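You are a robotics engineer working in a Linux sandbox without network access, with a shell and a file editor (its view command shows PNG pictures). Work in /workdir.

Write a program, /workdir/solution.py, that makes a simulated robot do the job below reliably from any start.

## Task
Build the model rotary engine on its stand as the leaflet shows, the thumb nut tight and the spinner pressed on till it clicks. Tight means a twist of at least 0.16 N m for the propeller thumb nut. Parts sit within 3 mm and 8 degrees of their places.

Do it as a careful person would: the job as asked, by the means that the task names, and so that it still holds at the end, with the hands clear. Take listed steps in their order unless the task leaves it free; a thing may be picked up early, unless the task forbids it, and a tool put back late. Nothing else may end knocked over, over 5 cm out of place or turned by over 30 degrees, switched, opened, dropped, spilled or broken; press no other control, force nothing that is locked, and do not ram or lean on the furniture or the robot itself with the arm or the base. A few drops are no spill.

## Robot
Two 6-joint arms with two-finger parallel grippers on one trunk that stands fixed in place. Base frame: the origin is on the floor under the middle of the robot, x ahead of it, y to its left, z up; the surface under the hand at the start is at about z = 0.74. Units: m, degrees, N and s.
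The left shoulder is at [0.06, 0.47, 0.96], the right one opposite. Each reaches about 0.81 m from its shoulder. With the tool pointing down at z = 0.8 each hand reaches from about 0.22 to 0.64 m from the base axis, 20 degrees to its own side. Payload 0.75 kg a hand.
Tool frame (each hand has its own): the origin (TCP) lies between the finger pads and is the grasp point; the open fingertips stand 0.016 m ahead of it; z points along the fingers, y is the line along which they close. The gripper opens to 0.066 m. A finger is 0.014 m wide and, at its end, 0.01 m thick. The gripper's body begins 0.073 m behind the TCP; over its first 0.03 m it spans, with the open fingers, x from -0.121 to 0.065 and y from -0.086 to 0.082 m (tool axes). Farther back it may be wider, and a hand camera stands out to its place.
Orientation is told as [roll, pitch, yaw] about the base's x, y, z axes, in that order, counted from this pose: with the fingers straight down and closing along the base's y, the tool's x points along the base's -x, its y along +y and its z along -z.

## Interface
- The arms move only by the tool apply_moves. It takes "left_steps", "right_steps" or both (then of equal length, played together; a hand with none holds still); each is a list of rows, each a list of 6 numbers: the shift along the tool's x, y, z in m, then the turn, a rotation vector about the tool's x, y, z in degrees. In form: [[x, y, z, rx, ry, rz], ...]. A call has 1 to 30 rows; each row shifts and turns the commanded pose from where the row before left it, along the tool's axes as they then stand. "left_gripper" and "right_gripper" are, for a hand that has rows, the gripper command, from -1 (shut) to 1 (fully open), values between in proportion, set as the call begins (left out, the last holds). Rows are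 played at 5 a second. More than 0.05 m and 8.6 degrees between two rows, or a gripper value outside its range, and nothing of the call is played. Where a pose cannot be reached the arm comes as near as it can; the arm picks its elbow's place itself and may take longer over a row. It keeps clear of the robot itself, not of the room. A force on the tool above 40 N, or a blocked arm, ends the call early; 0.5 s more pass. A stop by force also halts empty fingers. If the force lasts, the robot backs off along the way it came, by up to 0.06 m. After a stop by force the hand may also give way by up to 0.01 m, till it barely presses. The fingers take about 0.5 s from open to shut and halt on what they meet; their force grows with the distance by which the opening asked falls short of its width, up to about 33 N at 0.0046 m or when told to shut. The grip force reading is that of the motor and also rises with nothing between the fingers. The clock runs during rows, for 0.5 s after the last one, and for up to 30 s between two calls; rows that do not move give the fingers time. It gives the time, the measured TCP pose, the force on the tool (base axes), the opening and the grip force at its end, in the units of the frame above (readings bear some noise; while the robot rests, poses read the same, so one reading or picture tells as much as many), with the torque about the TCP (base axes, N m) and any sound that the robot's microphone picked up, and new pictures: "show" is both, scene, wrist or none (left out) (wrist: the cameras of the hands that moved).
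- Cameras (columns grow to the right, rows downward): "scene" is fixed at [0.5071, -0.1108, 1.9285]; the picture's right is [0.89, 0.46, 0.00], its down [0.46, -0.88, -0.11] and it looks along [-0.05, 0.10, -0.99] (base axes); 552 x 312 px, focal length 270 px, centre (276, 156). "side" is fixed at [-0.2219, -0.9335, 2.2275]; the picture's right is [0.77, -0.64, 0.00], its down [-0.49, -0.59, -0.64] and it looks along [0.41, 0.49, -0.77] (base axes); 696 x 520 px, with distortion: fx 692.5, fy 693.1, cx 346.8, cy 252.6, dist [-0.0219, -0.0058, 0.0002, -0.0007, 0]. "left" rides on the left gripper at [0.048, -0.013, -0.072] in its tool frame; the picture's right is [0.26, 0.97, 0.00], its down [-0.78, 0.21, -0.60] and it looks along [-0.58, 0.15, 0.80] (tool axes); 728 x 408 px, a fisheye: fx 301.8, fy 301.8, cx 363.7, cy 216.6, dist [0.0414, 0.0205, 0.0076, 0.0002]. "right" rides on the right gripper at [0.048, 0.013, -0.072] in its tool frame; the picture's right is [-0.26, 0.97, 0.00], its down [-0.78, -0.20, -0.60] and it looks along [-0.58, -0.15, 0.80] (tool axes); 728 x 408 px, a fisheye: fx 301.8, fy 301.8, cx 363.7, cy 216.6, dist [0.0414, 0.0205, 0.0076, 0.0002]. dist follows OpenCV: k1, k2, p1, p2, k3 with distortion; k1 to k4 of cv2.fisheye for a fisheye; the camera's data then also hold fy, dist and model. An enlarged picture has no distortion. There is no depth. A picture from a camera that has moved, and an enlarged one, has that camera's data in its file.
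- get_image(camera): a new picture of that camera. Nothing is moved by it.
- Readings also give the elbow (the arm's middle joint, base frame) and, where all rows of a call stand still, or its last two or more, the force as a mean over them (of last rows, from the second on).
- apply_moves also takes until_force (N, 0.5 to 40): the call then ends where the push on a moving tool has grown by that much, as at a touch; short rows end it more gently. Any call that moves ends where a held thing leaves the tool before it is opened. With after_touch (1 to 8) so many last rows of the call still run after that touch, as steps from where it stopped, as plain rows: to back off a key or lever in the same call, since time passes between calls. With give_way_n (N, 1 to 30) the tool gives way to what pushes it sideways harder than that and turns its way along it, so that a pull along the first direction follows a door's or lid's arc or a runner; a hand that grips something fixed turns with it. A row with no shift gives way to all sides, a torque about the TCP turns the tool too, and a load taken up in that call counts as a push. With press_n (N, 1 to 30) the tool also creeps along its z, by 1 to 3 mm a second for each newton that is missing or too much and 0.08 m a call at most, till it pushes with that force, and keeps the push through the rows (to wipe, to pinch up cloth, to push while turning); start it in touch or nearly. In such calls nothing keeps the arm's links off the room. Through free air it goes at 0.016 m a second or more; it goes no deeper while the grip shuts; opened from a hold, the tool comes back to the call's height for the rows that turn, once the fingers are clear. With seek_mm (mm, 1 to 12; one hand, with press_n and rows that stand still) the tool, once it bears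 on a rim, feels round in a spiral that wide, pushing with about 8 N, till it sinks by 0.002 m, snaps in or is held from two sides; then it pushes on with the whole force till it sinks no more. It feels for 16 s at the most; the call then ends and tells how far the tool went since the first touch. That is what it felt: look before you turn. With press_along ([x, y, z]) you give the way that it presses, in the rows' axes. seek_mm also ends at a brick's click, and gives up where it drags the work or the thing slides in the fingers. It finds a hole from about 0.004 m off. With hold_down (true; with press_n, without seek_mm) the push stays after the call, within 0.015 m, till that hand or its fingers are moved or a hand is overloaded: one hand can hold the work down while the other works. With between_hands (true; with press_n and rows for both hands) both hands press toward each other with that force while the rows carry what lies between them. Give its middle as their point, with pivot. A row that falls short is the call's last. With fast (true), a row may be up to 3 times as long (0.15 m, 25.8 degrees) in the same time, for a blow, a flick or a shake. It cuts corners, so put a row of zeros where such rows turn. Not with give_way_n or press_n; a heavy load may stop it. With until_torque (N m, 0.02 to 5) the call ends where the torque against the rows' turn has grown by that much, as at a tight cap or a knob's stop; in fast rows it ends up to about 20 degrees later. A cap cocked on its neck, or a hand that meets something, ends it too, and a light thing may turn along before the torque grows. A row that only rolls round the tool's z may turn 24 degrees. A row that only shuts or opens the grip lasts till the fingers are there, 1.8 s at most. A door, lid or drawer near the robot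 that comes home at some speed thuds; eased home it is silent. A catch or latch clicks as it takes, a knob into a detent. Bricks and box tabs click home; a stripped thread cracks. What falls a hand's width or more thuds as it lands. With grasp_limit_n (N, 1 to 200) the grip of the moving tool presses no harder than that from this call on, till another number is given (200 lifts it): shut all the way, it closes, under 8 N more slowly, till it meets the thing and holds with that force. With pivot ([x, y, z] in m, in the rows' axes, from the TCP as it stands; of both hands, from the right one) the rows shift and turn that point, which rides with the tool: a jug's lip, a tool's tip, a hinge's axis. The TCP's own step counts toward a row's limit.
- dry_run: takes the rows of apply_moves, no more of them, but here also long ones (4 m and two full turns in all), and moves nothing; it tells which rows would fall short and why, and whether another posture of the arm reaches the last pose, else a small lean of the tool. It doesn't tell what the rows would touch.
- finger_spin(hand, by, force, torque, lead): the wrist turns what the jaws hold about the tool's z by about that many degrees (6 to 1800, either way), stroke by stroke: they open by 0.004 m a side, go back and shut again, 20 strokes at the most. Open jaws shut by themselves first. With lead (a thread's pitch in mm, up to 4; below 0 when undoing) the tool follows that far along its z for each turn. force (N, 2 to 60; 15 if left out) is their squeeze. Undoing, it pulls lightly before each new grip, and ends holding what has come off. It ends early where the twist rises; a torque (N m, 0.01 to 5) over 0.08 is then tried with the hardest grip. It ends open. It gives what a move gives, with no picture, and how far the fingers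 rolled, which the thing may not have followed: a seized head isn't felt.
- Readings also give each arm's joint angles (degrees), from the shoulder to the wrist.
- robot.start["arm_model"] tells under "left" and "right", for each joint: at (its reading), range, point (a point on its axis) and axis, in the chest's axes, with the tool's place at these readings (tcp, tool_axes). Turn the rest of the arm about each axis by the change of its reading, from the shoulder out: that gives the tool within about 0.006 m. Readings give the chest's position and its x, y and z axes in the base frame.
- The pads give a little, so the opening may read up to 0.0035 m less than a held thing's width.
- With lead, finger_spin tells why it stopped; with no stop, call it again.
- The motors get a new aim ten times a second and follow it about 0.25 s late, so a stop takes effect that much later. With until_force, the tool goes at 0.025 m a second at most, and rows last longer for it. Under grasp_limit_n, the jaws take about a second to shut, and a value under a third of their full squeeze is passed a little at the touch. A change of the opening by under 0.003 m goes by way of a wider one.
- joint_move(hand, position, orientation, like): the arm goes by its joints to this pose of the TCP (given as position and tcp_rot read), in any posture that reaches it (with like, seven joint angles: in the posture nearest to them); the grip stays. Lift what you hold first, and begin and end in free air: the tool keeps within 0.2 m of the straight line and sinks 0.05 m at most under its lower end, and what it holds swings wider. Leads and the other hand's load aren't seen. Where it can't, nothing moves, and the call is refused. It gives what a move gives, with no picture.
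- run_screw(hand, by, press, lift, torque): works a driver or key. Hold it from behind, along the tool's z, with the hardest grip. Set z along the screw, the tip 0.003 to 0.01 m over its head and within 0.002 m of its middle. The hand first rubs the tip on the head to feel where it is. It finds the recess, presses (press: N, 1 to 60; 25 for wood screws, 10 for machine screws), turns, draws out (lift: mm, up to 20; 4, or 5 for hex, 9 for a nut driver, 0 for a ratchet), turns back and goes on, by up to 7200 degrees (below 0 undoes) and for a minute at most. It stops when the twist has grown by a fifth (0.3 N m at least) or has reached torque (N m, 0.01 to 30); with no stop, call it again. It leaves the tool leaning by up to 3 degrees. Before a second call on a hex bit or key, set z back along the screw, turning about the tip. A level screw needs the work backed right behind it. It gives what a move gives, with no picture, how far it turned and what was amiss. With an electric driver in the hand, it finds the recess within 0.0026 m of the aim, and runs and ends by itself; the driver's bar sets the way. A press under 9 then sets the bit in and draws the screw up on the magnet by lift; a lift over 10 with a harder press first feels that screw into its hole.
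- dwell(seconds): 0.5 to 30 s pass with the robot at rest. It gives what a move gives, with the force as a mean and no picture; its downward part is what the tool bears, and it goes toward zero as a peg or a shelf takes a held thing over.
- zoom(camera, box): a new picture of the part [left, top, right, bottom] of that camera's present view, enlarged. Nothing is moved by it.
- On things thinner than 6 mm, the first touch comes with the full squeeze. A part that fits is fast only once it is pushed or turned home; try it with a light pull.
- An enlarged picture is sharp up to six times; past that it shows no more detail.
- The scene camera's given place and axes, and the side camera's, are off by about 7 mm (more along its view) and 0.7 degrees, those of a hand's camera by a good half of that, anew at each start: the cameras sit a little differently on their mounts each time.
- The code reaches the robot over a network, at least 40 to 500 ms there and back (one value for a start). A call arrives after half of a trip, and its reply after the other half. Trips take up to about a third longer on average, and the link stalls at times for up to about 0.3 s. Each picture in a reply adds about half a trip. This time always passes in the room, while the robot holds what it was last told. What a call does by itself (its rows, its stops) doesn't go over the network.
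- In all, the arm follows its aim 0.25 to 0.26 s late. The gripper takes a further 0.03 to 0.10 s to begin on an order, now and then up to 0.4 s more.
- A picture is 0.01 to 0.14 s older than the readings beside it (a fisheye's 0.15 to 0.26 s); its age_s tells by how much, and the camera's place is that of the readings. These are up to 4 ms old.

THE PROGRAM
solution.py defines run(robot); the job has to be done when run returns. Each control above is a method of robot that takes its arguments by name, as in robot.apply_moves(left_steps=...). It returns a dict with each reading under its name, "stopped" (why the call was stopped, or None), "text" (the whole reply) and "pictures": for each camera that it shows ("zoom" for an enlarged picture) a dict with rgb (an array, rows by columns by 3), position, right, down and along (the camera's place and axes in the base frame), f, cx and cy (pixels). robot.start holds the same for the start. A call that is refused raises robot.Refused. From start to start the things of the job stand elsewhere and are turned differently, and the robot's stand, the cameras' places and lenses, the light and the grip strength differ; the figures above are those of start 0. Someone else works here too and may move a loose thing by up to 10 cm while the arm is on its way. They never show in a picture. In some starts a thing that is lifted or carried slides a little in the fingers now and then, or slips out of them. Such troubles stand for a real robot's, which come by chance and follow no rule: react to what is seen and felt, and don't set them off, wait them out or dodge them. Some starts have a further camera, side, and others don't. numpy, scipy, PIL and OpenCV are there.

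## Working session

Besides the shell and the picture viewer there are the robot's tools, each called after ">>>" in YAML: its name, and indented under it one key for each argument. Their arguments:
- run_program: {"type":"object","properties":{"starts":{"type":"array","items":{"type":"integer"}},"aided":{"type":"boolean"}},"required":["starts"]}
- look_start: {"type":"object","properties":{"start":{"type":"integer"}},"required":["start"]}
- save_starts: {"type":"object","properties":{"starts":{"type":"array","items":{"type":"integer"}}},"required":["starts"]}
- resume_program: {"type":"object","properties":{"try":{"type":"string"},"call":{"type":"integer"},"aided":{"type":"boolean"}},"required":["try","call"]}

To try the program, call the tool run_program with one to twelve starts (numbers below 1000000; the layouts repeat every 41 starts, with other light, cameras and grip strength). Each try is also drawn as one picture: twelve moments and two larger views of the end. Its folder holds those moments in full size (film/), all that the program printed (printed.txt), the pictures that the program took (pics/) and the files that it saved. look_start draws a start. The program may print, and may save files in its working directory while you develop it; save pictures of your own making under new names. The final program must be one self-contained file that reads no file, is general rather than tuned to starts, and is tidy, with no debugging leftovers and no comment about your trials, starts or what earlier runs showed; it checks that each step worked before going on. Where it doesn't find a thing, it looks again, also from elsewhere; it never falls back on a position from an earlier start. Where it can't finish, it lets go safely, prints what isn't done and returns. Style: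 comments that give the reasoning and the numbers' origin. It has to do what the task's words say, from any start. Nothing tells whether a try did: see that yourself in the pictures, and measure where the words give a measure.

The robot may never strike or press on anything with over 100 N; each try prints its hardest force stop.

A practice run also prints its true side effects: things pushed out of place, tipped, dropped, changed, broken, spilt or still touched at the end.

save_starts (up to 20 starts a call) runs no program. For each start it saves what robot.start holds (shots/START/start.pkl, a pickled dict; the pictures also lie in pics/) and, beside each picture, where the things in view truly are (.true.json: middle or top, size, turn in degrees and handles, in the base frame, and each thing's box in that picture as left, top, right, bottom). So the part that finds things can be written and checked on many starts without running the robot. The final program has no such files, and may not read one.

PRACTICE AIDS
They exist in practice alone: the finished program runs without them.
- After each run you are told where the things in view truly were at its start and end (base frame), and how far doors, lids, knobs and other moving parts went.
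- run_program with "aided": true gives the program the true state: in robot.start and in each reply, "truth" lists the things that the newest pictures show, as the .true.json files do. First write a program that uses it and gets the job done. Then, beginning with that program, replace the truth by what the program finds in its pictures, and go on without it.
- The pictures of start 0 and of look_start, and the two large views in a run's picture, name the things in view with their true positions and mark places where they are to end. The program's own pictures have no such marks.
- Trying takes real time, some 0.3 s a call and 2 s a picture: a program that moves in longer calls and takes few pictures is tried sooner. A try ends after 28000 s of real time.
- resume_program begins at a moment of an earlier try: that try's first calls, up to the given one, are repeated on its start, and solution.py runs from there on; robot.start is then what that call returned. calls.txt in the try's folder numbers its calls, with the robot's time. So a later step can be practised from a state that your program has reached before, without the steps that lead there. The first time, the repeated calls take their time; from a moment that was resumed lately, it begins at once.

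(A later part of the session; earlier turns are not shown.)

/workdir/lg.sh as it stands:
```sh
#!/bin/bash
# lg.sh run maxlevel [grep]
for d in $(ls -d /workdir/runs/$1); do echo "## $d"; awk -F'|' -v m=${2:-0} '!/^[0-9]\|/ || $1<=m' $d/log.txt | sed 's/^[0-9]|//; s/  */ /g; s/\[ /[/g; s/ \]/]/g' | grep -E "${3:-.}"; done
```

```bash
cd /workdir; ./lg.sh '027*start43' 1 . | cut -c1-200 | tail -n +151 | grep -v 'bearings\|^left_\|^right_'; echo; ./lg.sh '027*start124' 0 . | cut -c1-170 | sed -n '/checkpoint washer/,$p' | grep -v '^left_\|^right_'
```

```text
300|680 tighten 9.0 8.4 tq 0.32 axis 0.38 lagtq -7.12 F [12.5 -18.1 -0.6] op 26.6 grip 32.8
303|683 height thumb nut [-0.33 -0.01 123.89] 0.20
305|688 shut tq -0.09 axis -0.14 lagtq -1.67 F [-7.7 11.4 0.5] op 27.3 grip 32.4
306|690 tighten 1.5 1.8 tq 0.15 axis 0.20 lagtq -4.18 F [13. -17. -0.1] op 26.4 grip 33.2
307|691 tighten 3.0 3.2 tq 0.17 axis 0.21 lagtq -3.17 F [12.6 -16.5 -0.5] op 26.0 grip 32.5
308|692 tighten 4.5 4.3 tq 0.22 axis 0.26 lagtq -8.77 F [13. -16.6 -0.2] op 25.6 grip 33.5
309|694 tighten 6.0 5.9 tq 0.29 axis 0.32 lagtq 0.51 F [14.2 -19.1 -0.6] op 25.2 grip 33.2
310|695 tighten 7.5 7.2 tq 0.27 axis 0.31 lagtq -2.73 F [13.9 -18.8 -1.] op 25.2 grip 33.1
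311|696 !! [] stopped in row 3 (left hand): the held thing left the tool; the commanded pose is now the measured one
311|696 tighten 9.0 9.0 tq -0.08 axis -0.07 lagtq 3.23 F [-5.3 7.2 -2.] op 0.0 grip 22.7
314|700 height thumb nut [-3.61 0.02 126.9] 0.38
316|706 shut tq -0.12 axis -0.18 lagtq 1.34 F [-7. 12.8 -0.3] op 26.7 grip 33.1
317|707 tighten 1.5 1.0 tq 0.16 axis 0.24 lagtq -1.18 F [14.3 -19.5 -1.2] op 25.8 grip 33.0
318|708 tighten 3.0 2.5 tq 0.20 axis 0.26 lagtq -5.24 F [11.7 -16.5 -0.7] op 25.7 grip 32.7
319|709 tighten 4.5 3.6 tq 0.22 axis 0.27 lagtq -5.98 F [11.6 -18. -0.2] op 25.3 grip 32.8
320|711 !! [] stopped in row 3 (left hand): the held thing left the tool; the commanded pose is now the measured one
320|711 tighten 6.0 5.6 tq -0.09 axis -0.08 lagtq -1.90 F [-6.8 8.4 -2.4] op 0.3 grip 25.2
324|716 height thumb nut [-3.75 0.06 126.92] 0.46
324|716 == checkpoint tight 324 cpu 69
335|736 inspect spinner [369.32 -386.76 0.72] z [-0.02 0. 1.] merit 0.79
335|736 choose spinner right cost 0.9 z [0.1 -0.56 -0.82] tip [1. -3. 4.] at [506. 20. 142.] roll 0 10
340|745 before [-0.26 0.06 -0.03 0.43 0.24 0.03] share 0.72
347|753 at grasp [-1.41 -1.1 -0.56 0.04 0.26 -0.1]
348|754 shut 19.8 33.0 [-1.7 -1.07 -0.76 -0.01 0.37 0.08]
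351|757 grip [-0.19 -0.58 -0.31 1.86 1.33 -0.3] [0.61 0.61] opening 19.8 [0.86 -3.39 4.17]
351|757 choose spinner right cost 0.2 z [0.12 -0.59 -0.8] tip [1. -3. 4.] at [506. 20. 142.] roll 0 4
353|769 watch [-0.86 0.39 0.32] 0.28 own [-0.62 -0.78] hidden 0.50
363|781 grip [-0.04 -0.12 -0.12 -0.39 0.4 0.07] [0.64 0.64] opening 19.8 [0.9 -3.47 4.32]
363|781 align left [0.01 -1.32 -0.59] share 0.75
363|781 grip [0.01 0.02 0.01 0.2 -0.03 0.04] [0.67 0.67] opening 19.8 [0.89 -3.46 4.3]
363|781 model [-1.92 -2.89 0.2 -0.01] [0.09 0.38]
368|787 over [0.17 -0.23 5.13 0.03 0.02 0.12] False
374|791 grip [0. -0. -0.04 -0.33 0.07 -0.02] [0.63 0.63] opening 19.8 [0.89 -3.44 4.36]
374|791 align left [0.15 -1.62 -0.58] share 0.62
374|791 grip [0.06 0.07 0.05 0.79 -0.69 -0.05] [0.62 0.62] opening 19.8 [0.89 -3.43 4.25]
374|791 model [-1.48 -2.86 0.2 0.] [0.04 0.34]
380|799 over [0.02 0.01 4.65 0.08 -0.24 -0.36] False
386|803 grip [0.01 -0. -0.12 -0.77 0.76 0.11] [0.66 0.66] opening 19.8 [0.9 -3.34 4.44]
386|803 align left [0.12 -1.84 -0.91] share 0.66
386|803 grip [0.05 0.06 0.02 0.67 -0.52 -0.03] [0.65 0.65] opening 19.8 [0.9 -3.33 4.37]
386|803 model [-1.47 -2.67 0.14 -0.] [0.05 0.34]
386|803 T the spinner and the stand do not show together

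792|1217 == checkpoint washer 792 cpu 182
803|1238 inspect thumb nut [342.06 -363.65 0.37] z [-0. 0. 1.] merit 0.76
818|1260 grip [0.35 0.4 0.34 1.35 -2.11 -0.78] [0.83 0.83] opening 28.6 [-1.77 2.62 7.31]
849|1307 entry [0.01 -0.23 -4.33] seen [-0.02 -0.23 -4.08 0.27 -0.62 0.68]
849|1307 == checkpoint nut 849 cpu 190
850|1309 push 1 147.34932196730637
851|1311 push 2 146.45520741475858
852|1312 push 3 143.23209885168873
855|1314 height thumb nut [-0.68 -0.21 142.37] 0.77
855|1314 first swing 35
856|1319 tq 0.11 axis 0.14 lagtq -6.13 F [-6.2 -10.4 -1.5] op 28.5 grip 29.9 None
858|1320 height thumb nut [-0.28 -0.1 134.55] 0.80
860|1324 swing left [0.5 0. -0.87] 14.999999999999998 -105.0
869|1354 height thumb nut [-0.19 0.02 134.89] 0.66
871|1363 stroke 0 120 tq 0.02 axis 0.02 lagtq -0.78 F | tq 0.11 axis 0.14 lagtq -5.77 F [-12.6 5.9 -7.8] op 28.5 grip 11.7 dz -8.3
875|1380 stroke 1 240 tq -0.10 axis -0.14 lagtq 4.15 F | tq 0.06 axis 0.09 lagtq -7.41 F [-13.6 8.9 2.6] op 28.3 grip 13.8 dz 1.4
880|1389 height thumb nut [-0.33 0.01 134.28] 0.76
882|1399 stroke 2 360 tq -0.04 axis -0.10 lagtq -2.34 F | tq 0.11 axis 0.14 lagtq -3.29 F [-11.8 6.2 1.2] op 28.6 grip 11.8 dz -0.3
886|1414 stroke 3 480 tq 0.00 axis -0.02 lagtq 0.86 F | tq 0.07 axis 0.11 lagtq -3.94 F [-13.8 7.8 2.1] op 28.5 grip 11.6 dz -2.1
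891|1424 height thumb nut [-0.2 -0.03 133.18] 0.78
893|1434 stroke 4 600 tq -0.09 axis -0.13 lagtq 0.11 F | tq 0.13 axis 0.16 lagtq -3.43 F [-14.7 10.4 0.9] op 28.6 grip 11.4 dz -4.0
897|1449 stroke 5 720 tq -0.09 axis -0.12 lagtq -0.04 F | tq 0.11 axis 0.14 lagtq -1.36 F [-12.8 7.1 0.7] op 28.6 grip 11.4 dz -5.1
902|1459 height thumb nut [-0.24 0.04 132.32] 0.79
904|1468 stroke 6 839 tq -0.02 axis -0.03 lagtq -1.08 F | tq 0.10 axis 0.13 lagtq -10.70 F [-10.9 6.8 1.8] op 28.6 grip 14.3 dz -5.2
908|1485 stroke 7 959 tq -0.12 axis -0.17 lagtq -3.07 F | tq 0.14 axis 0.18 lagtq -6.86 F [-12. 6.7 -0.3] op 28.8 grip 14.5 dz -6.9
913|1495 height thumb nut [-0.3 0. 131.34] 0.77
915|1503 stroke 8 1079 tq 0.02 axis 0.02 lagtq 0.50 F | tq 0.11 axis 0.13 lagtq -4.56 F [-12.4 7.8 -0.6] op 28.7 grip 14.7 dz -2.5
919|1519 stroke 9 1199 tq 0.00 axis -0.01 lagtq 2.68 F | tq 0.13 axis 0.16 lagtq -0.25 F [-13.9 10.5 2.] op 28.9 grip 11.8 dz 1.1
923|1527 height thumb nut [-0.2 0.04 130.47] 0.83
925|1535 stroke 10 1319 tq 0.08 axis 0.10 lagtq 1.71 F | tq 0.14 axis 0.17 lagtq -9.78 F [-11.4 6.4 2.1] op 28.8 grip 11.9 dz -1.5
929|1550 stroke 11 1438 tq 0.10 axis 0.12 lagtq 3.36 F | tq 0.12 axis 0.15 lagtq -11.69 F [-11.1 5.3 -2.3] op 28.7 grip 15.2 dz -5.0
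933|1559 height thumb nut [-0.36 -0.03 129.69] 0.77
935|1567 stroke 12 1558 tq 0.09 axis 0.09 lagtq 0.32 F | tq 0.12 axis 0.15 lagtq -0.49 F [-13.5 8.9 1.2] op 28.7 grip 11.3 dz 1.3
939|1583 stroke 13 1678 tq -0.10 axis -0.13 lagtq 2.32 F | tq 0.13 axis 0.16 lagtq -9.37 F [-13. 7.8 0.8] op 28.6 grip 11.5 dz -1.5
943|1592 height thumb nut [-0.29 0.02 128.76] 0.79
945|1601 stroke 14 1798 tq -0.04 axis -0.07 lagtq 3.54 F | tq 0.08 axis 0.11 lagtq -8.03 F [-11.3 7.2 1.5] op 28.7 grip 15.0 dz 0.3
949|1616 stroke 15 1917 tq -0.07 axis -0.09 lagtq -0.34 F | tq 0.08 axis 0.12 lagtq -8.91 F [-13.3 7.5 0.7] op 28.6 grip 11.9 dz -1.0
953|1625 height thumb nut [-0.2 0.03 127.82] 0.73
955|1633 stroke 16 2037 tq 0.08 axis 0.08 lagtq -2.05 F | tq 0.08 axis 0.10 lagtq -2.60 F [-10.8 6.2 1.7] op 28.6 grip 14.8 dz 0.7
959|1649 stroke 17 2157 tq 0.11 axis 0.11 lagtq -2.77 F | tq 0.18 axis 0.24 lagtq -5.49 F [-13.6 9.6 -0.3] op 29.4 grip 14.5 dz -1.5
963|1657 height thumb nut [-0.14 -0. 127.21] 0.77
965|1667 stroke 18 2276 tq -0.09 axis -0.12 lagtq 0.28 F | tq 0.22 axis 0.29 lagtq -4.18 F [-13.1 9.2 -0.1] op 29.1 grip 15.0 dz -5.0
969|1685 stroke 19 2396 tq 0.03 axis 0.03 lagtq 1.15 F | tq 0.19 axis 0.27 lagtq -3.55 F [-14. 10.1 -1.2] op 29.7 grip 15.1 dz -3.9
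973|1693 height thumb nut [-0.2 -0.01 127.19] 0.75
975|1703 stroke 20 2517 tq 0.06 axis 0.07 lagtq 1.86 F | tq -0.01 axis 0.20 lagtq 2.38 F [7.3 -14. 8.6] op 24.3 grip 13.7 dz 2.8
979|1716 !! [] stopped in row 8 (left hand): the held thing left the tool; the commanded pose is now the measured one
979|1716 stroke 21 2557 tq -0.10 axis -0.15 lagtq 2.68 F | tq -0.04 axis -0.04 lagtq -1.05 F [-6.7 8.8 -1.3] op 0.0 grip 23.2 dz 10.3
979|1716 clock: 1716.9
982|1719 height thumb nut [-0.06 0.05 123.96] 0.19
984|1726 shut tq -0.02 axis -0.09 lagtq -6.92 F [-9.7 14.5 -2.6] op 0.2 grip 23.5
985|1727 tighten 1.5 1.5 tq 0.06 axis 0.07 lagtq -9.40 F [11.5 -16.7 2.2] op 0.2 grip 23.3
986|1729 tighten 3.0 2.9 tq 0.12 axis 0.13 lagtq -7.07 F [11.9 -16. 1.8] op 0.2 grip 23.2
987|1730 tighten 4.5 4.6 tq 0.09 axis 0.10 lagtq -3.79 F [11. -14.9 2.7] op 0.2 grip 23.5
988|1732 tighten 6.0 6.0 tq 0.06 axis 0.07 lagtq -2.45 F [11.8 -15.1 2.6] op 0.2 grip 23.1
989|1733 tighten 7.5 7.7 tq 0.10 axis 0.10 lagtq -1.35 F [11.4 -15.1 2.1] op 0.2 grip 23.5
990|1734 tighten 9.0 9.0 tq 0.10 axis 0.10 lagtq -0.86 F [10.7 -14.3 2.4] op 0.2 grip 23.5
991|1736 tighten 10.5 10.5 tq 0.10 axis 0.10 lagtq -3.22 F [10.9 -14.5 2.7] op 0.2 grip 23.7
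992|1737 tighten 12.0 11.8 tq 0.09 axis 0.10 lagtq -2.54 F [11.4 -13.1 -0.2] op 0.2 grip 23.1
993|1739 tighten 13.5 13.7 tq 0.05 axis 0.05 lagtq -1.59 F [10.9 -15.1 2.4] op 0.2 grip 23.2
994|1740 tighten 15.0 15.1 tq 0.09 axis 0.09 lagtq -2.88 F [10.5 -12.9 3.3] op 0.2 grip 23.6
995|1742 tighten 16.5 16.6 tq 0.13 axis 0.13 lagtq -1.07 F [10.2 -13.4 1.4] op 0.2 grip 23.4
996|1743 tighten 18.0 18.5 tq 0.10 axis 0.10 lagtq -1.22 F [4.8 -6.3 11.9] op 0.2 grip 23.6
997|1745 tighten 19.5 19.6 tq 0.07 axis 0.06 lagtq -0.95 F [11.7 -13.2 1.4] op 0.2 grip 24.0
998|1746 tighten 21.0 21.3 tq 0.05 axis 0.04 lagtq -2.42 F [3.8 -6.9 11.3] op 0.2 grip 23.4
999|1748 tighten 22.5 22.4 tq 0.05 axis 0.04 lagtq -0.86 F [10.7 -12.4 1.4] op 0.2 grip 23.1
1000|1749 tighten 24.0 24.3 tq 0.07 axis 0.07 lagtq -0.49 F [0.2 -1.9 9.8] op 0.2 grip 24.0
1001|1751 tighten 25.5 25.8 tq 0.07 axis 0.06 lagtq -1.22 F [7.7 -10.2 5.4] op 0.2 grip 23.6
1002|1752 tighten 27.0 27.2 tq 0.06 axis 0.06 lagtq -0.87 F [3.6 -3.9 4.2] op 0.2 grip 23.7
1003|1753 tighten 28.5 28.7 tq 0.10 axis 0.09 lagtq -0.60 F [4.9 -6.8 11.3] op 0.2 grip 23.2
1004|1755 tighten 30.0 30.5 tq 0.05 axis 0.04 lagtq -0.48 F [5.7 -7.7 8.9] op 0.2 grip 23.9
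1005|1756 tighten 31.5 31.6 tq 0.04 axis 0.03 lagtq -1.83 F [3.1 -4.3 11.4] op 0.2 grip 23.2
1006|1758 tighten 33.0 33.2 tq 0.06 axis 0.05 lagtq -1.59 F [9.7 -11.9 0.8] op 0.2 grip 23.5
1007|1760 tighten 34.5 34.8 tq -0.05 axis -0.05 lagtq -0.18 F [-1.8 1.7 7.7] op 0.2 grip 23.7
1008|1761 tighten 36.0 35.9 tq 0.04 axis 0.03 lagtq -1.89 F [2.3 -3.9 9.9] op 0.2 grip 23.6
1009|1762 tighten 37.5 37.5 tq 0.04 axis 0.03 lagtq -1.35 F [6.7 -8.6 -1.1] op 0.2 grip 23.1
1010|1764 tighten 39.0 39.3 tq -0.03 axis -0.03 lagtq -0.09 F [-1.8 1.4 7.1] op 0.2 grip 23.6
1011|1765 tighten 40.5 40.4 tq 0.02 axis 0.01 lagtq -0.60 F [7.2 -8. 11.] op 0.2 grip 23.7
1012|1767 tighten 42.0 42.0 tq 0.02 axis 0.01 lagtq -1.28 F [5. -6.8 10.8] op 0.2 grip 23.9
1013|1768 tighten 43.5 43.5 tq 0.09 axis 0.08 lagtq -1.28 F [8. -8.4 5.7] op 0.2 grip 23.8
1016|1771 height thumb nut [-1.43 0.06 115.57] 0.23
1018|1778 shut tq -0.06 axis -0.02 lagtq -5.60 F [-1.6 6.5 1.1] op 0.1 grip 23.2
1019|1779 tighten 1.5 1.8 tq -0.01 axis -0.08 lagtq -6.07 F [11.4 -10.7 -0.5] op 0.1 grip 22.9
1020|1780 tighten 3.0 3.4 tq 0.09 axis 0.10 lagtq -6.22 F [12.6 -16.5 0.8] op 0.1 grip 23.8
1021|1782 tighten 4.5 5.3 tq 0.04 axis 0.06 lagtq -0.59 F [13.4 -16.3 1.] op 0.1 grip 23.6
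1022|1784 tighten 6.0 6.8 tq 0.09 axis 0.11 lagtq -1.77 F [12.6 -14.7 2.1] op 0.1 grip 23.8
1023|1785 tighten 7.5 8.0 tq 0.06 axis 0.07 lagtq -5.04 F [11.1 -14.9 0.3] op 0.1 grip 23.5
1024|1786 tighten 9.0 9.6 tq 0.04 axis 0.06 lagtq -3.71 F [12.1 -15.7 0.6] op 0.1 grip 23.2
1025|1788 tighten 10.5 10.9 tq 0.10 axis 0.12 lagtq -1.04 F [13.7 -14.4 -0.1] op 0.1 grip 23.7
1026|1789 tighten 12.0 12.6 tq 0.10 axis 0.12 lagtq -1.52 F [12. -15.3 1.1] op 0.1 grip 23.9
1027|1791 tighten 13.5 13.9 tq 0.08 axis 0.09 lagtq -3.61 F [10.6 -14.5 0.4] op 0.1 grip 23.8
1028|1792 tighten 15.0 15.3 tq 0.09 axis 0.10 lagtq -2.57 F [10.9 -14.3 -1.1] op 0.1 grip 23.9
1029|1794 tighten 16.5 17.0 tq 0.10 axis 0.12 lagtq 0.76 F [10.7 -13.9 -0.2] op 0.1 grip 23.5
1030|1795 tighten 18.0 18.7 tq -0.03 axis -0.03 lagtq 1.52 F [-3.6 3.7 4.9] op 0.1 grip 23.6
1031|1797 tighten 19.5 20.2 tq 0.05 axis 0.05 lagtq -1.39 F [4.5 -6.9 8.5] op 0.1 grip 23.9
1032|1798 tighten 21.0 21.2 tq 0.04 axis 0.05 lagtq -2.22 F [11.8 -13.7 -0.5] op 0.1 grip 23.6
1033|1800 tighten 22.5 22.9 tq 0.02 axis 0.02 lagtq -1.15 F [9.3 -11.2 0.] op 0.1 grip 23.1
1034|1801 tighten 24.0 24.8 tq 0.09 axis 0.09 lagtq 0.61 F [4.8 -7.8 9.7] op 0.1 grip 23.5
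1035|1803 tighten 25.5 26.3 tq 0.10 axis 0.10 lagtq -0.25 F [4.9 -7.6 10.8] op 0.1 grip 23.9
1036|1804 tighten 27.0 27.3 tq 0.05 axis 0.05 lagtq -1.16 F [10.5 -11.8 -0.8] op 0.1 grip 23.4
1037|1806 tighten 28.5 29.2 tq 0.07 axis 0.07 lagtq -0.32 F [4.9 -6.1 10.3] op 0.1 grip 23.8
1038|1807 tighten 30.0 30.7 tq 0.06 axis 0.06 lagtq -1.79 F [5.8 -7.4 9.2] op 0.1 grip 23.2
1039|1809 tighten 31.5 31.7 tq 0.05 axis 0.05 lagtq -0.74 F [10.9 -12.6 0.] op 0.1 grip 23.2
1040|1810 tighten 33.0 33.5 tq 0.07 axis 0.07 lagtq -0.58 F [3.2 -4.5 7.8] op 0.1 grip 23.6
1041|1812 tighten 34.5 35.0 tq 0.06 axis 0.06 lagtq -1.29 F [5.3 -7. 8.8] op 0.1 grip 23.9
1042|1813 tighten 36.0 36.5 tq 0.06 axis 0.05 lagtq -0.95 F [10.8 -12.5 -0.8] op 0.1 grip 23.7
1043|1815 tighten 37.5 38.1 tq 0.01 axis 0.01 lagtq 0.07 F [3.1 -3.3 6.5] op 0.1 grip 23.7
1044|1816 tighten 39.0 39.7 tq 0.03 axis 0.03 lagtq -0.32 F [4.4 -6.3 8.] op 0.1 grip 23.8
1045|1817 tighten 40.5 40.8 tq 0.03 axis 0.02 lagtq -0.45 F [4.2 -6.5 8.9] op 0.1 grip 23.7
1046|1819 tighten 42.0 42.5 tq 0.03 axis 0.03 lagtq -0.49 F [5. -6.6 5.7] op 0.1 grip 23.1
1047|1820 tighten 43.5 44.0 tq 0.03 axis 0.03 lagtq -0.31 F [6.6 -7.5 9.3] op 0.1 grip 23.9
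1051|1825 height thumb nut [-1.44 0. 123.17] 0.18
1051|1825 == checkpoint tight 1051 cpu 204
1096|1897 Traceback (most recent call last):
 File "/workdir/dev3.py", line 41, in run
 try: f(robot)
 ~^^^^^^^
 File "solution.py", line 63, in run
 nut(job)
 ~~~^^^^^
 File "solution.py", line 43, in nut
 goal=job.fetch(SPINNER,next(iter(job.bench.loose(SPINNER)),None),[Goal(job.centred(0.142,y*DEG),0,24*MM) for y in range(0,360,10)])
 File "/workdir/src/j_hands.py", line 462, in fetch
 thing = self.look_for(kind, thing)
 File "/workdir/src/j_hands.py", line 234, in look_for
 raise Trouble('the %s is nowhere to be seen' % kind.name)
c_arm.Trouble: the spinner is nowhere to be seen
```

```bash
cd /workdir; cat src/c_arm.py
```

```text
from b_grid import *

# ---------------------------------------------------------------- the arms

HAND_DOWN = np.diag([-1.0, 1.0, -1.0])      # the tool's axes at roll, pitch and yaw 0
JOINTS = [0, 1, 3, 4, 5, 6]                 # the third of the seven readings belongs to no joint
FULL_OPENING = 66 * MM
KINK = np.arctan2(0.06, 0.3)                # the elbow lies this much ahead of the upper arm's own line


class Trouble(Exception):
    """A step did not go as it should."""


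class Arm:
    """One arm, with the errors of its readings learnt from what its camera sees.

    Poses are in the mat's frame: z = 0 on the mat, x and y along its grid, the origin near the robot's.
    Joint angles q are always those of the readings.
    """

    # What is learnt, with its spread as the task's words give it: six joint offsets, the place and
    # lean of the arm's foot, the camera's seat on the hand, and the sag of shoulder, elbow and wrist.
    SPREAD = np.r_[[2.5 * DEG] * 6, [15 * MM] * 2, 6 * MM, [1 * DEG] * 3, [4 * MM] * 3, [0.5 * DEG] * 3, [0.3 * DEG] * 3]
    # Each joint's stiffness in N m per radian, from the force readings against the joint's lag.
    STIFFNESS = np.array([100, 90, 200, 40, 100, 10.0])

    def __init__(self, robot, side, mat):
        self.robot, self.side, self.mat = robot, side, mat
        start = robot.start
        model, chest = start['arm_model'][side], pose(start['chest position'], np.transpose(start['chest axes']))
        self.at = np.radians(model['at'])[JOINTS]
        # Within its range, elbow and wrist are kept from going straight, where they follow badly.
        self.low = np.maximum(np.radians(model['range'])[JOINTS, 0], np.radians([-180, -180, 28, -115, 7, -180]))
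        self.high = np.minimum(np.radians(model['range'])[JOINTS, 1], np.radians([180, 180, 165, 115, 112, 180]))
        self.points = apply(chest, np.array(model['point'])[JOINTS])
        self.axes = unit(np.array(model['axis'])[JOINTS]) @ chest[:3, :3].T
        self.home = self.read_pose(start)
        self.lens = start['pictures'][side]
        self.seat = inv(self.home) @ camera_pose(self.lens)
        self.shoulder = apply(inv(mat), self.points[1])
        self.errors = np.zeros(len(self.SPREAD))
        self.sightings, self.calibrated = [], False
        self.q = self.at.copy()
        self.aim = self.at.copy()
        self.slack = np.zeros(6)            # how far the middle of each joint's play lies off the expected
        self.command = self.home.copy()
        self.opening, self.squeeze = start[side + '_opening'], 0.0
        self.stopped, self.said = None, ''

    # ---- kinematics

    def read_pose(self, reply):
        axes = Rotation.from_euler('xyz', reply[self.side + '_tcp_rot'], degrees=True).as_matrix()
        return pose(reply[self.side + '_position'], axes @ HAND_DOWN)

    def chain(self, q):
        """The tool's pose by the robot's own model, and each joint's axis and a point on it."""
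        R, t = np.eye(3), np.zeros(3)
        axes, points = np.empty((6, 3)), np.empty((6, 3))
        for j in range(6):
            axes[j], points[j] = R @ self.axes[j], R @ self.points[j] + t
            R = R @ turn(self.axes[j] * (q[j] - self.at[j]))
            t = points[j] - R @ self.points[j]
        return pose(t, R) @ self.home, axes, points

    def foot(self, errors):
        return inv(self.mat) @ pose(self.points[1] + errors[6:9], turn(errors[9:12])) @ pose(-self.points[1])

    def true_chain(self, q, errors=None):
        """The same, in the mat's frame and with the errors learnt."""
        e = self.errors if errors is None else errors
        lean = np.array([q[1] + KINK, q[1] + q[2], q[1] + q[2] + q[4]])      # of upper arm, forearm and hand
        load = np.cumsum((np.sin(lean) * [1.0, 0.7, 0.2])[::-1])[::-1]
        T, axes, points = self.chain(q + e[:6] + np.array([0, e[18] * load[0], e[19] * load[1], 0, e[20] * load[2], 0]))
        foot = self.foot(e)
        return foot @ T, axes @ foot[:3, :3].T, apply(foot, points)

    def camera_seat(self, errors=None):
        e = self.errors if errors is None else errors
        return nudged(self.seat, e[12:18])

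    def camera(self, q=None):
        return self.true_chain(self.q if q is None else q)[0] @ self.camera_seat()

    def tool(self, q=None):
        return self.true_chain(self.q if q is None else q)[0]

    @staticmethod
    def jacobian(T, axes, points):
        return np.c_[np.cross(axes, T[:3, 3] - points), axes].T

    def _solve(self, chain, T, q):
        for _ in range(25):
            here, axes, points = chain(q)
            miss = gap(here, T)
            if np.abs(miss).max() < 2e-6:
                return q
            J = self.jacobian(here, axes, points)
            step = np.linalg.solve(J.T @ J + 1e-7 * np.eye(6), J.T @ miss)
            q = q + step * min(1, 0.4 / np.abs(step).max())
        return None

    def rough(self, poses):
        """Joint angles for many tool poses at once, elbow up and wrist unflipped, from the arm's triangle.

        A pose beyond reach gives a straight elbow, which the limits rule out.
        """
        poses = inv(self.foot(self.errors)) @ poses
        upper, fore, hand = self.points[2] - self.points[1], self.points[4] - self.points[2], self.home[:3, 3] - self.points[4]
        y, z = poses[..., :3, 1], poses[..., :3, 2]
        to_wrist = poses[..., :3, 3] - norm(hand) * z - self.points[1]
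        reach, a, b = norm(to_wrist), norm(upper), norm(fore)
        elbow = np.arccos(np.clip((reach ** 2 - a ** 2 - b ** 2) / (2 * a * b), -1, 1))
        lean = np.arccos(to_wrist[..., 2] / reach) - np.arctan2(b * np.sin(elbow), a + b * np.cos(elbow))
        azimuth = np.arctan2(to_wrist[..., 1], to_wrist[..., 0])
        forearm = radial(azimuth) * np.sin(lean + elbow)[..., None] + Z * np.cos(lean + elbow)[..., None]
        level, hinge = radial(azimuth + np.pi / 2), unit(np.cross(forearm, z))

        def angle(u, v, axis):
            return np.arctan2(np.sum(np.cross(u, v) * axis, -1), np.sum(u * v, -1))

        return np.stack([azimuth * self.axes[0, 2], lean - KINK, elbow + KINK,
                         angle(level, hinge, forearm) * np.sign(self.axes[3] @ fore), angle(forearm, z, hinge),
                         angle(hinge, y, z) * np.sign(self.axes[5] @ hand)], -1) - self.errors[:6]

    def solve(self, T, spare=3 * DEG):
        """The joint angles for a tool pose; None where there are none."""
        q = self.rough(T)
        q = self._solve(self.true_chain, T, q) if self.within_limits(q, spare - 4 * DEG) else None
        return q if q is not None and self.within_limits(q, spare) else None

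    def within_limits(self, q, spare=3 * DEG):
        return np.all((q > self.low + spare) & (q < self.high - spare), -1)

    def toward(self, T, q):
        """Joint angles near q for a pose on the way: its place counts, its orientation may give."""
        first, W = q, np.diag([1, 1, 1, 0.01, 0.01, 0.01])
        for _ in range(5):
            here, axes, points = self.true_chain(q)
            J = self.jacobian(here, axes, points)
            step = np.linalg.solve(J.T @ W @ J + 1e-4 * np.eye(6), J.T @ W @ gap(here, T) + 1e-4 * (first - q))
            q = np.clip(q + step * min(1, 0.4 / max(np.abs(step).max(), 1e-9)), self.low, self.high)
        return q

    def strain(self, poses):
        """How awkward each pose is: 0 for an easy one, infinite out of reach."""
        q = self.rough(poses)
        _, _, elbow, roll, pitch, spin = np.moveaxis(q, -1, 0) / DEG
        over = np.maximum([(55 - elbow) / 15, (elbow - 135) / 15, (28 - pitch) / 12, (pitch - 95) / 10, (abs(spin) - 140) / 25], 0)
        return np.where(self.within_limits(q, 5 * DEG), (over ** 2).sum(0) + 0.5 * (roll / 90) ** 2, np.inf)

    # ---- learning the errors

    def sight(self, view):
        """Notes where the mat's grid shows the camera to be, up to whole squares. Says whether it did."""
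        C = fit_grid(view, view.pose, 0.03 if self.calibrated else 0.2)
        if C is None or self.calibrated and norm(gap(view.pose, C)[:3]) > 6 * MM:
            return False
        H = grid_terms(view, C, 0.5)[0] / 0.3 ** 2 + np.diag(np.r_[[1.0] * 3, [0.01] * 3])
        floor = np.diag(np.r_[[0.2 * MM] * 3, [0.04 * DEG] * 3] ** 2)       # what the model leaves unexplained
        self.sightings = self.sightings[:8] + self.sightings[8:][-24:] + [(view.q, C, np.linalg.inv(H) + floor)]
        if self.calibrated:
            self.refit()
            view.pose = self.camera(view.q)
        return True

    def calibrate(self, phase=None):
        """Settles on which square each sighting lies, and returns where the grid lies against the robot's axes.

        The lines' directions and spacing alone fix the errors to a few millimetres, which tells the squares.
        """
        self.refit(False)
        misses = np.array([gap(self.camera(q), C)[:2] for q, C, _ in self.sightings])
        own = np.angle(np.exp(2j * np.pi * misses / GRID).sum(0)) / (2 * np.pi) * GRID
        own = own if phase is None else phase + wrap(own - phase, GRID)
        self.sightings = [(q, shifted(C, np.r_[own + wrap(miss - own, GRID) - miss, 0]), covariance)
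                          for (q, C, covariance), miss in zip(self.sightings, misses)]
        self.refit()
        self.refit()
        self.calibrated = True
        return own

    def shift_frame(self, by):
        """Takes all sightings to lie some whole squares farther along the grid."""
        self.sightings = [(q, shifted(C, by), covariance) for q, C, covariance in self.sightings]
        self.errors[6:9] += by
        self.refit()

    def refit(self, squares_known=True):
        for _ in range(2 if squares_known else 4):
            H, g = np.diag(self.SPREAD ** -2), self.errors / self.SPREAD ** 2
            for q, C, covariance in self.sightings:
                miss, J = self._sighting_terms(q, C)
                W = np.linalg.inv(covariance + (0 if squares_known else np.diag([1.0, 1.0, 0, 0, 0, 0])))
                if self.calibrated:
                    W = W / (1 + miss @ W @ miss / 50)
                H, g = H + J.T @ W @ J, g + J.T @ W @ miss
            self.errors = self.errors - np.linalg.solve(H, g)

    def _sighting_terms(self, q, C):
        T, axes, points = self.true_chain(q)
        here = T @ self.camera_seat()
        joints = self.jacobian(here, axes, points)
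        lean = np.array([q[1] + KINK, q[1] + q[2], q[1] + q[2] + q[4]])
        load = np.cumsum((np.sin(lean) * [1.0, 0.7, 0.2])[::-1])[::-1]
        foot = self.jacobian(here, np.eye(3), points[1])
        J = np.c_[joints, np.eye(6)[:, :3], foot, np.kron(np.eye(2), T[:3, :3]), joints[:, [1, 2, 4]] * load]
        return gap(C, here), J

    # ---- moving

    def _heard(self, reply):
        """Joint angles and pose are each rounded; together they tell the angles more finely."""
        rough = q = np.radians(reply[self.side + '_joint angles'])[JOINTS]
        read, W = self.read_pose(reply), np.diag(np.r_[[0.06 * MM] * 3, [0.04 * DEG] * 3] ** -2)
        for _ in range(2):
            T, axes, points = self.chain(q)
            J, firm = self.jacobian(T, axes, points), (0.04 * DEG) ** -2
            q = q + np.linalg.solve(J.T @ W @ J + firm * np.eye(6), J.T @ W @ gap(T, read) + firm * (rough - q))
        self.q = q
        self.opening, self.squeeze = reply[self.side + '_opening'], reply[self.side + '_gripper_force']
        self.stopped, self.said = reply['stopped'], reply['text']
        if self.stopped:        # a stop leaves the commanded pose at the measured one
            self.aim, self.command = q.copy(), read

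    def jump(self, q):
        """Goes by the joints to these angles. As the pose is told outright, the commanded pose is then known."""
        T = self.chain(q)[0]
        angles = Rotation.from_matrix(T[:3, :3] @ HAND_DOWN).as_euler('xyz', degrees=True)
        self.aim, self.command = q.copy(), T
        self._heard(self.robot.joint_move(hand=self.side, position=T[:3, 3].tolist(), orientation=angles.tolist(),
                                          like=np.insert(q / DEG, 2, 0).tolist()))

    def play_of(self, q):
        """The middle and the half width of the band of aim less angle in which friction holds each joint still.

        The arm's weight bears on the shoulder's band in proportion to the reach.
        """
        reach = 0.3 * (np.sin(q[1] + KINK) + np.sin(q[1] + q[2])) + 0.1 * np.sin(q[1] + q[2] + q[4])
        middle = np.array([0, -0.45 - 1.85 * reach, -0.3, 0, 0, 0]) * DEG
        return middle + self.slack, np.array([0.15, 0.75 + 0.75 * reach, 0.33, 0.1, 0.2, 0.15]) * DEG

    def send(self, poses, opening=None, still=0, **options):
        """Sends the commanded pose through a list of poses. Rows are rounded as the robot rounds them."""
        rows = []
        for T in poses:
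            step = inv(self.command) @ T
            shift, roll = np.round(step[:3, 3], 4), np.round(turn_of(step) / DEG, 2)
            rows.append([*shift.tolist(), *roll.tolist()])
            self.command = self.command @ pose(shift, turn(roll * DEG))
        rows += [[0.0] * 6] * max(still, not rows)
        if opening is not None:
            options[self.side + '_gripper'] = float(np.clip(2 * opening / FULL_OPENING - 1, -1, 1))
        for first in range(0, len(rows), 30):
            self._heard(self.robot.apply_moves(**{self.side + '_steps': rows[first:first + 30]}, **options))
            if self.stopped:
                break

    def play(self, aims, **options):
        """Sends the arm through a list of joint aims, in rows within the allowed size."""
        poses = [self.command]
        for aim in aims:
            count = 1
            while True:
                more = [self.chain(self.aim + (aim - self.aim) * (i + 1) / count)[0] for i in range(count)]
                steps = np.array([gap(a, b) for a, b in zip(poses[-1:] + more, more)])
                size = max(norm(steps[:, :3]).max() / 0.049, norm(steps[:, 3:]).max() / (8.5 * DEG))
                if size <= 1:
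                    break
                count = int(np.ceil(count * size))
            poses += more
            self.aim = aim.copy()
        self.send(poses[1:], **options)

    def _note_play(self, way):
        """A joint that has just turned one way rests at that edge of its band; any other lies inside it."""
        middle, half = self.play_of(self.q)
        lag = self.aim - self.q - middle
        self.slack = np.clip(self.slack + np.where(way != 0, lag - way * half, lag - np.clip(lag, -half, half)),
                             -0.8 * DEG, 0.8 * DEG)

    def straining(self, force):
        """How far the joints' aims must lead for the tool to push with a force."""
        return self.jacobian(*self.true_chain(self.q))[:3].T @ force / self.STIFFNESS

    def give(self, force):
        """How far a free tool moves when told to push with a force."""
        return self.jacobian(*self.true_chain(self.q))[:3] @ self.straining(force)

    def follow(self, path, learn=False, push=np.zeros(3), **options):
        """Moves through joint angles, each joint led by its play in the direction that it turns."""
        aims, last, start = [], self.q, self.q
        lead = self.aim - self.q
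        for q in path:
            middle, half = self.play_of(q)
            way = np.clip((q - last) / (0.06 * DEG), -1, 1)
            lead = middle + way * half + (1 - np.abs(way)) * np.clip(lead - middle, -half, half)
            aims.append(q + lead + self.straining(push))
            last = q
        self.play(aims, **options)
        if learn and not self.stopped:
            self._note_play(np.where((np.abs(way) == 1) & ((self.q - start) * way > 0.1 * DEG), way, 0))

    def creep(self, by, weights=(1, 1, 0.3), learn=True, **options):
        """Shifts the tool a little without a turn of the commanded pose, which would land about 1 mm astray.

        The shift to command is the one whose effect, through the joints' play, comes nearest.
        """
        to_aims = np.linalg.inv(self.jacobian(*self.chain(self.aim)))[:, :3]
        J, (middle, half), start = self.jacobian(*self.true_chain(self.q))[:3], self.play_of(self.q), self.q
        lattice = np.stack(np.meshgrid(*[np.arange(-7, 8)] * 3), -1).reshape(-1, 3)
        best = np.array(by, float)
        for pitch in (1.2 * MM, 0.3 * MM, 0.1 * MM):
            shifts = best + lattice * pitch
            lag = self.aim + shifts @ to_aims.T - start - middle
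            effect = (lag - np.clip(lag, -half, half)) @ J.T
            best = shifts[np.argmin(norm((effect - by) * weights) ** 2 + 0.001 * norm(shifts - by) ** 2)]
        self.aim = self._solve(self.chain, shifted(self.command, best), self.aim)
        self.send([shifted(self.command, best)], **options)
        if learn and not self.stopped:
            self._note_play(np.where(np.abs(self.q - start) > 0.08 * DEG, np.sign(self.q - start), 0))

    def settle(self, T, within=1 * MM, height=1.5 * MM, lean=1 * DEG, tries=8):
        """Brings the tool to a pose nearby, by its readings. Says whether it got there."""
        for _ in range(tries):
            miss = gap(self.tool(), T)
            if norm(miss[:2]) < within and abs(miss[2]) < height and norm(miss[3:]) < lean:
                return True
            if norm(miss[3:]) > lean or miss[2] > height or norm(miss[:3]) > 6 * MM:
                q = self.solve(T, 0)
                if q is None:
                    return False
                self.follow([q], learn=True, still=1)
            else:
                self.creep(np.r_[miss[:2], min(miss[2], 0)], still=1)
            if self.stopped:
                return False
        return False

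    def sink(self, T, step=8 * MM, within=0.7 * MM, way=Z):
        """Lowers the tool onto a pose, from a direction, in short steps steered by the readings. Returns the height left.

        Each step asks only for itself, so that what holds the tool up is pressed with a few newtons at most.
        """
        stalls = 0
        while stalls < 2:
            miss = gap(self.tool(), T)[:3]
            if miss[2] > -within:
                break
            down, height = min(max(-0.8 * miss[2], 1 * MM), step), self.tool()[2, 3]
            aside = miss + way / way[2] * max(-miss[2] - down, 0)
            self.creep(np.r_[aside[:2], -down - 2 * MM * stalls], learn=not stalls)
            stalls = stalls + 1 if height - self.tool()[2, 3] < 0.25 * down or self.stopped else 0
            log('   sink', gap(T, self.tool()) / U, self.stopped or '', level=2)  #dev
        return self.tool()[2, 3] - T[2, 3]

    def line(self, T, step=0.04, start=None):
        """Joint angles along the straight way to a tool pose; None if that pose is out of reach."""
        start = self.q if start is None else start
        goal, here = self.solve(T, 0), self.tool(start)
        if goal is None:
            return None
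        count = int(max(1, np.ceil(norm(T[:3, 3] - here[:3, 3]) / step), np.ceil(np.abs(goal - start).max() / (8 * DEG))))
        path = []
        for i in range(1, count):
            q = start + (goal - start) * i / count
            path.append(self.toward(pose(here[:3, 3] + (T[:3, 3] - here[:3, 3]) * i / count, self.tool(q)[:3, :3]), q))
        return path + [goal]

    # ---- looking

    def rest(self):
        """Waits till the arm has all but stopped, and reads where."""
        for _ in range(6):
            before = self.tool()
            self.send([])
            if norm(gap(before, self.tool())[:3]) < 0.5 * MM:
                return

    def zoom(self, box):
        """An enlarged picture, taken at rest, since a picture is older than the readings."""
        self.rest()
        view = View(self.robot.zoom(camera=self.side, box=[int(round(b)) for b in box])['pictures']['zoom'])
        view.q, view.side, view.opening = self.q.copy(), self.side, self.opening
        self.place(view)
        return view

    def zoom_on(self, points, margin=6):
        """An enlarged picture of some points in the mat's frame."""
        pixels = to_pixels(self.lens, apply(inv(self.camera()), points))
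        size = np.array(self.lens['rgb'].shape[1::-1])
        low = np.clip(pixels.min(0) - margin, 0, size - 40)
        return self.zoom([*low, *np.clip(pixels.max(0) + margin, low + 40, size)])

    def place(self, view):
        """Works out anew where a picture of this arm's was taken, with all that has been learnt since."""
        view.pose, view.tool = self.camera(view.q), self.tool(view.q)

    def looking(self, target, distance, swing=0.0, lean=0.0, aside=0.0):
        """The most upright tool pose in reach that shows a point in the open space just ahead of the fingers.

        The line of sight leans away from the shoulder by lean at least, and sideways by aside; swing turns
        the hand about it.
        """
        eye = self.seat[:3, 3]
        ray = unit([0, 0, 0.085] - eye)
        upright = turn(unit(np.cross(HAND_DOWN @ ray, -Z)) * np.arccos(ray[2])) @ HAND_DOWN
        outward = turn(Z * np.arctan2(*(target - self.shoulder)[1::-1]))
        for angle in np.arange(lean, 75 * DEG, 5 * DEG):
            R = outward @ turn(-Y * angle) @ turn(X * aside) @ turn(Z * swing) @ upright
            T = pose(target - R @ (eye + ray * distance), R)
            if self.strain(T) < 2.5:
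                return T
        return None
```

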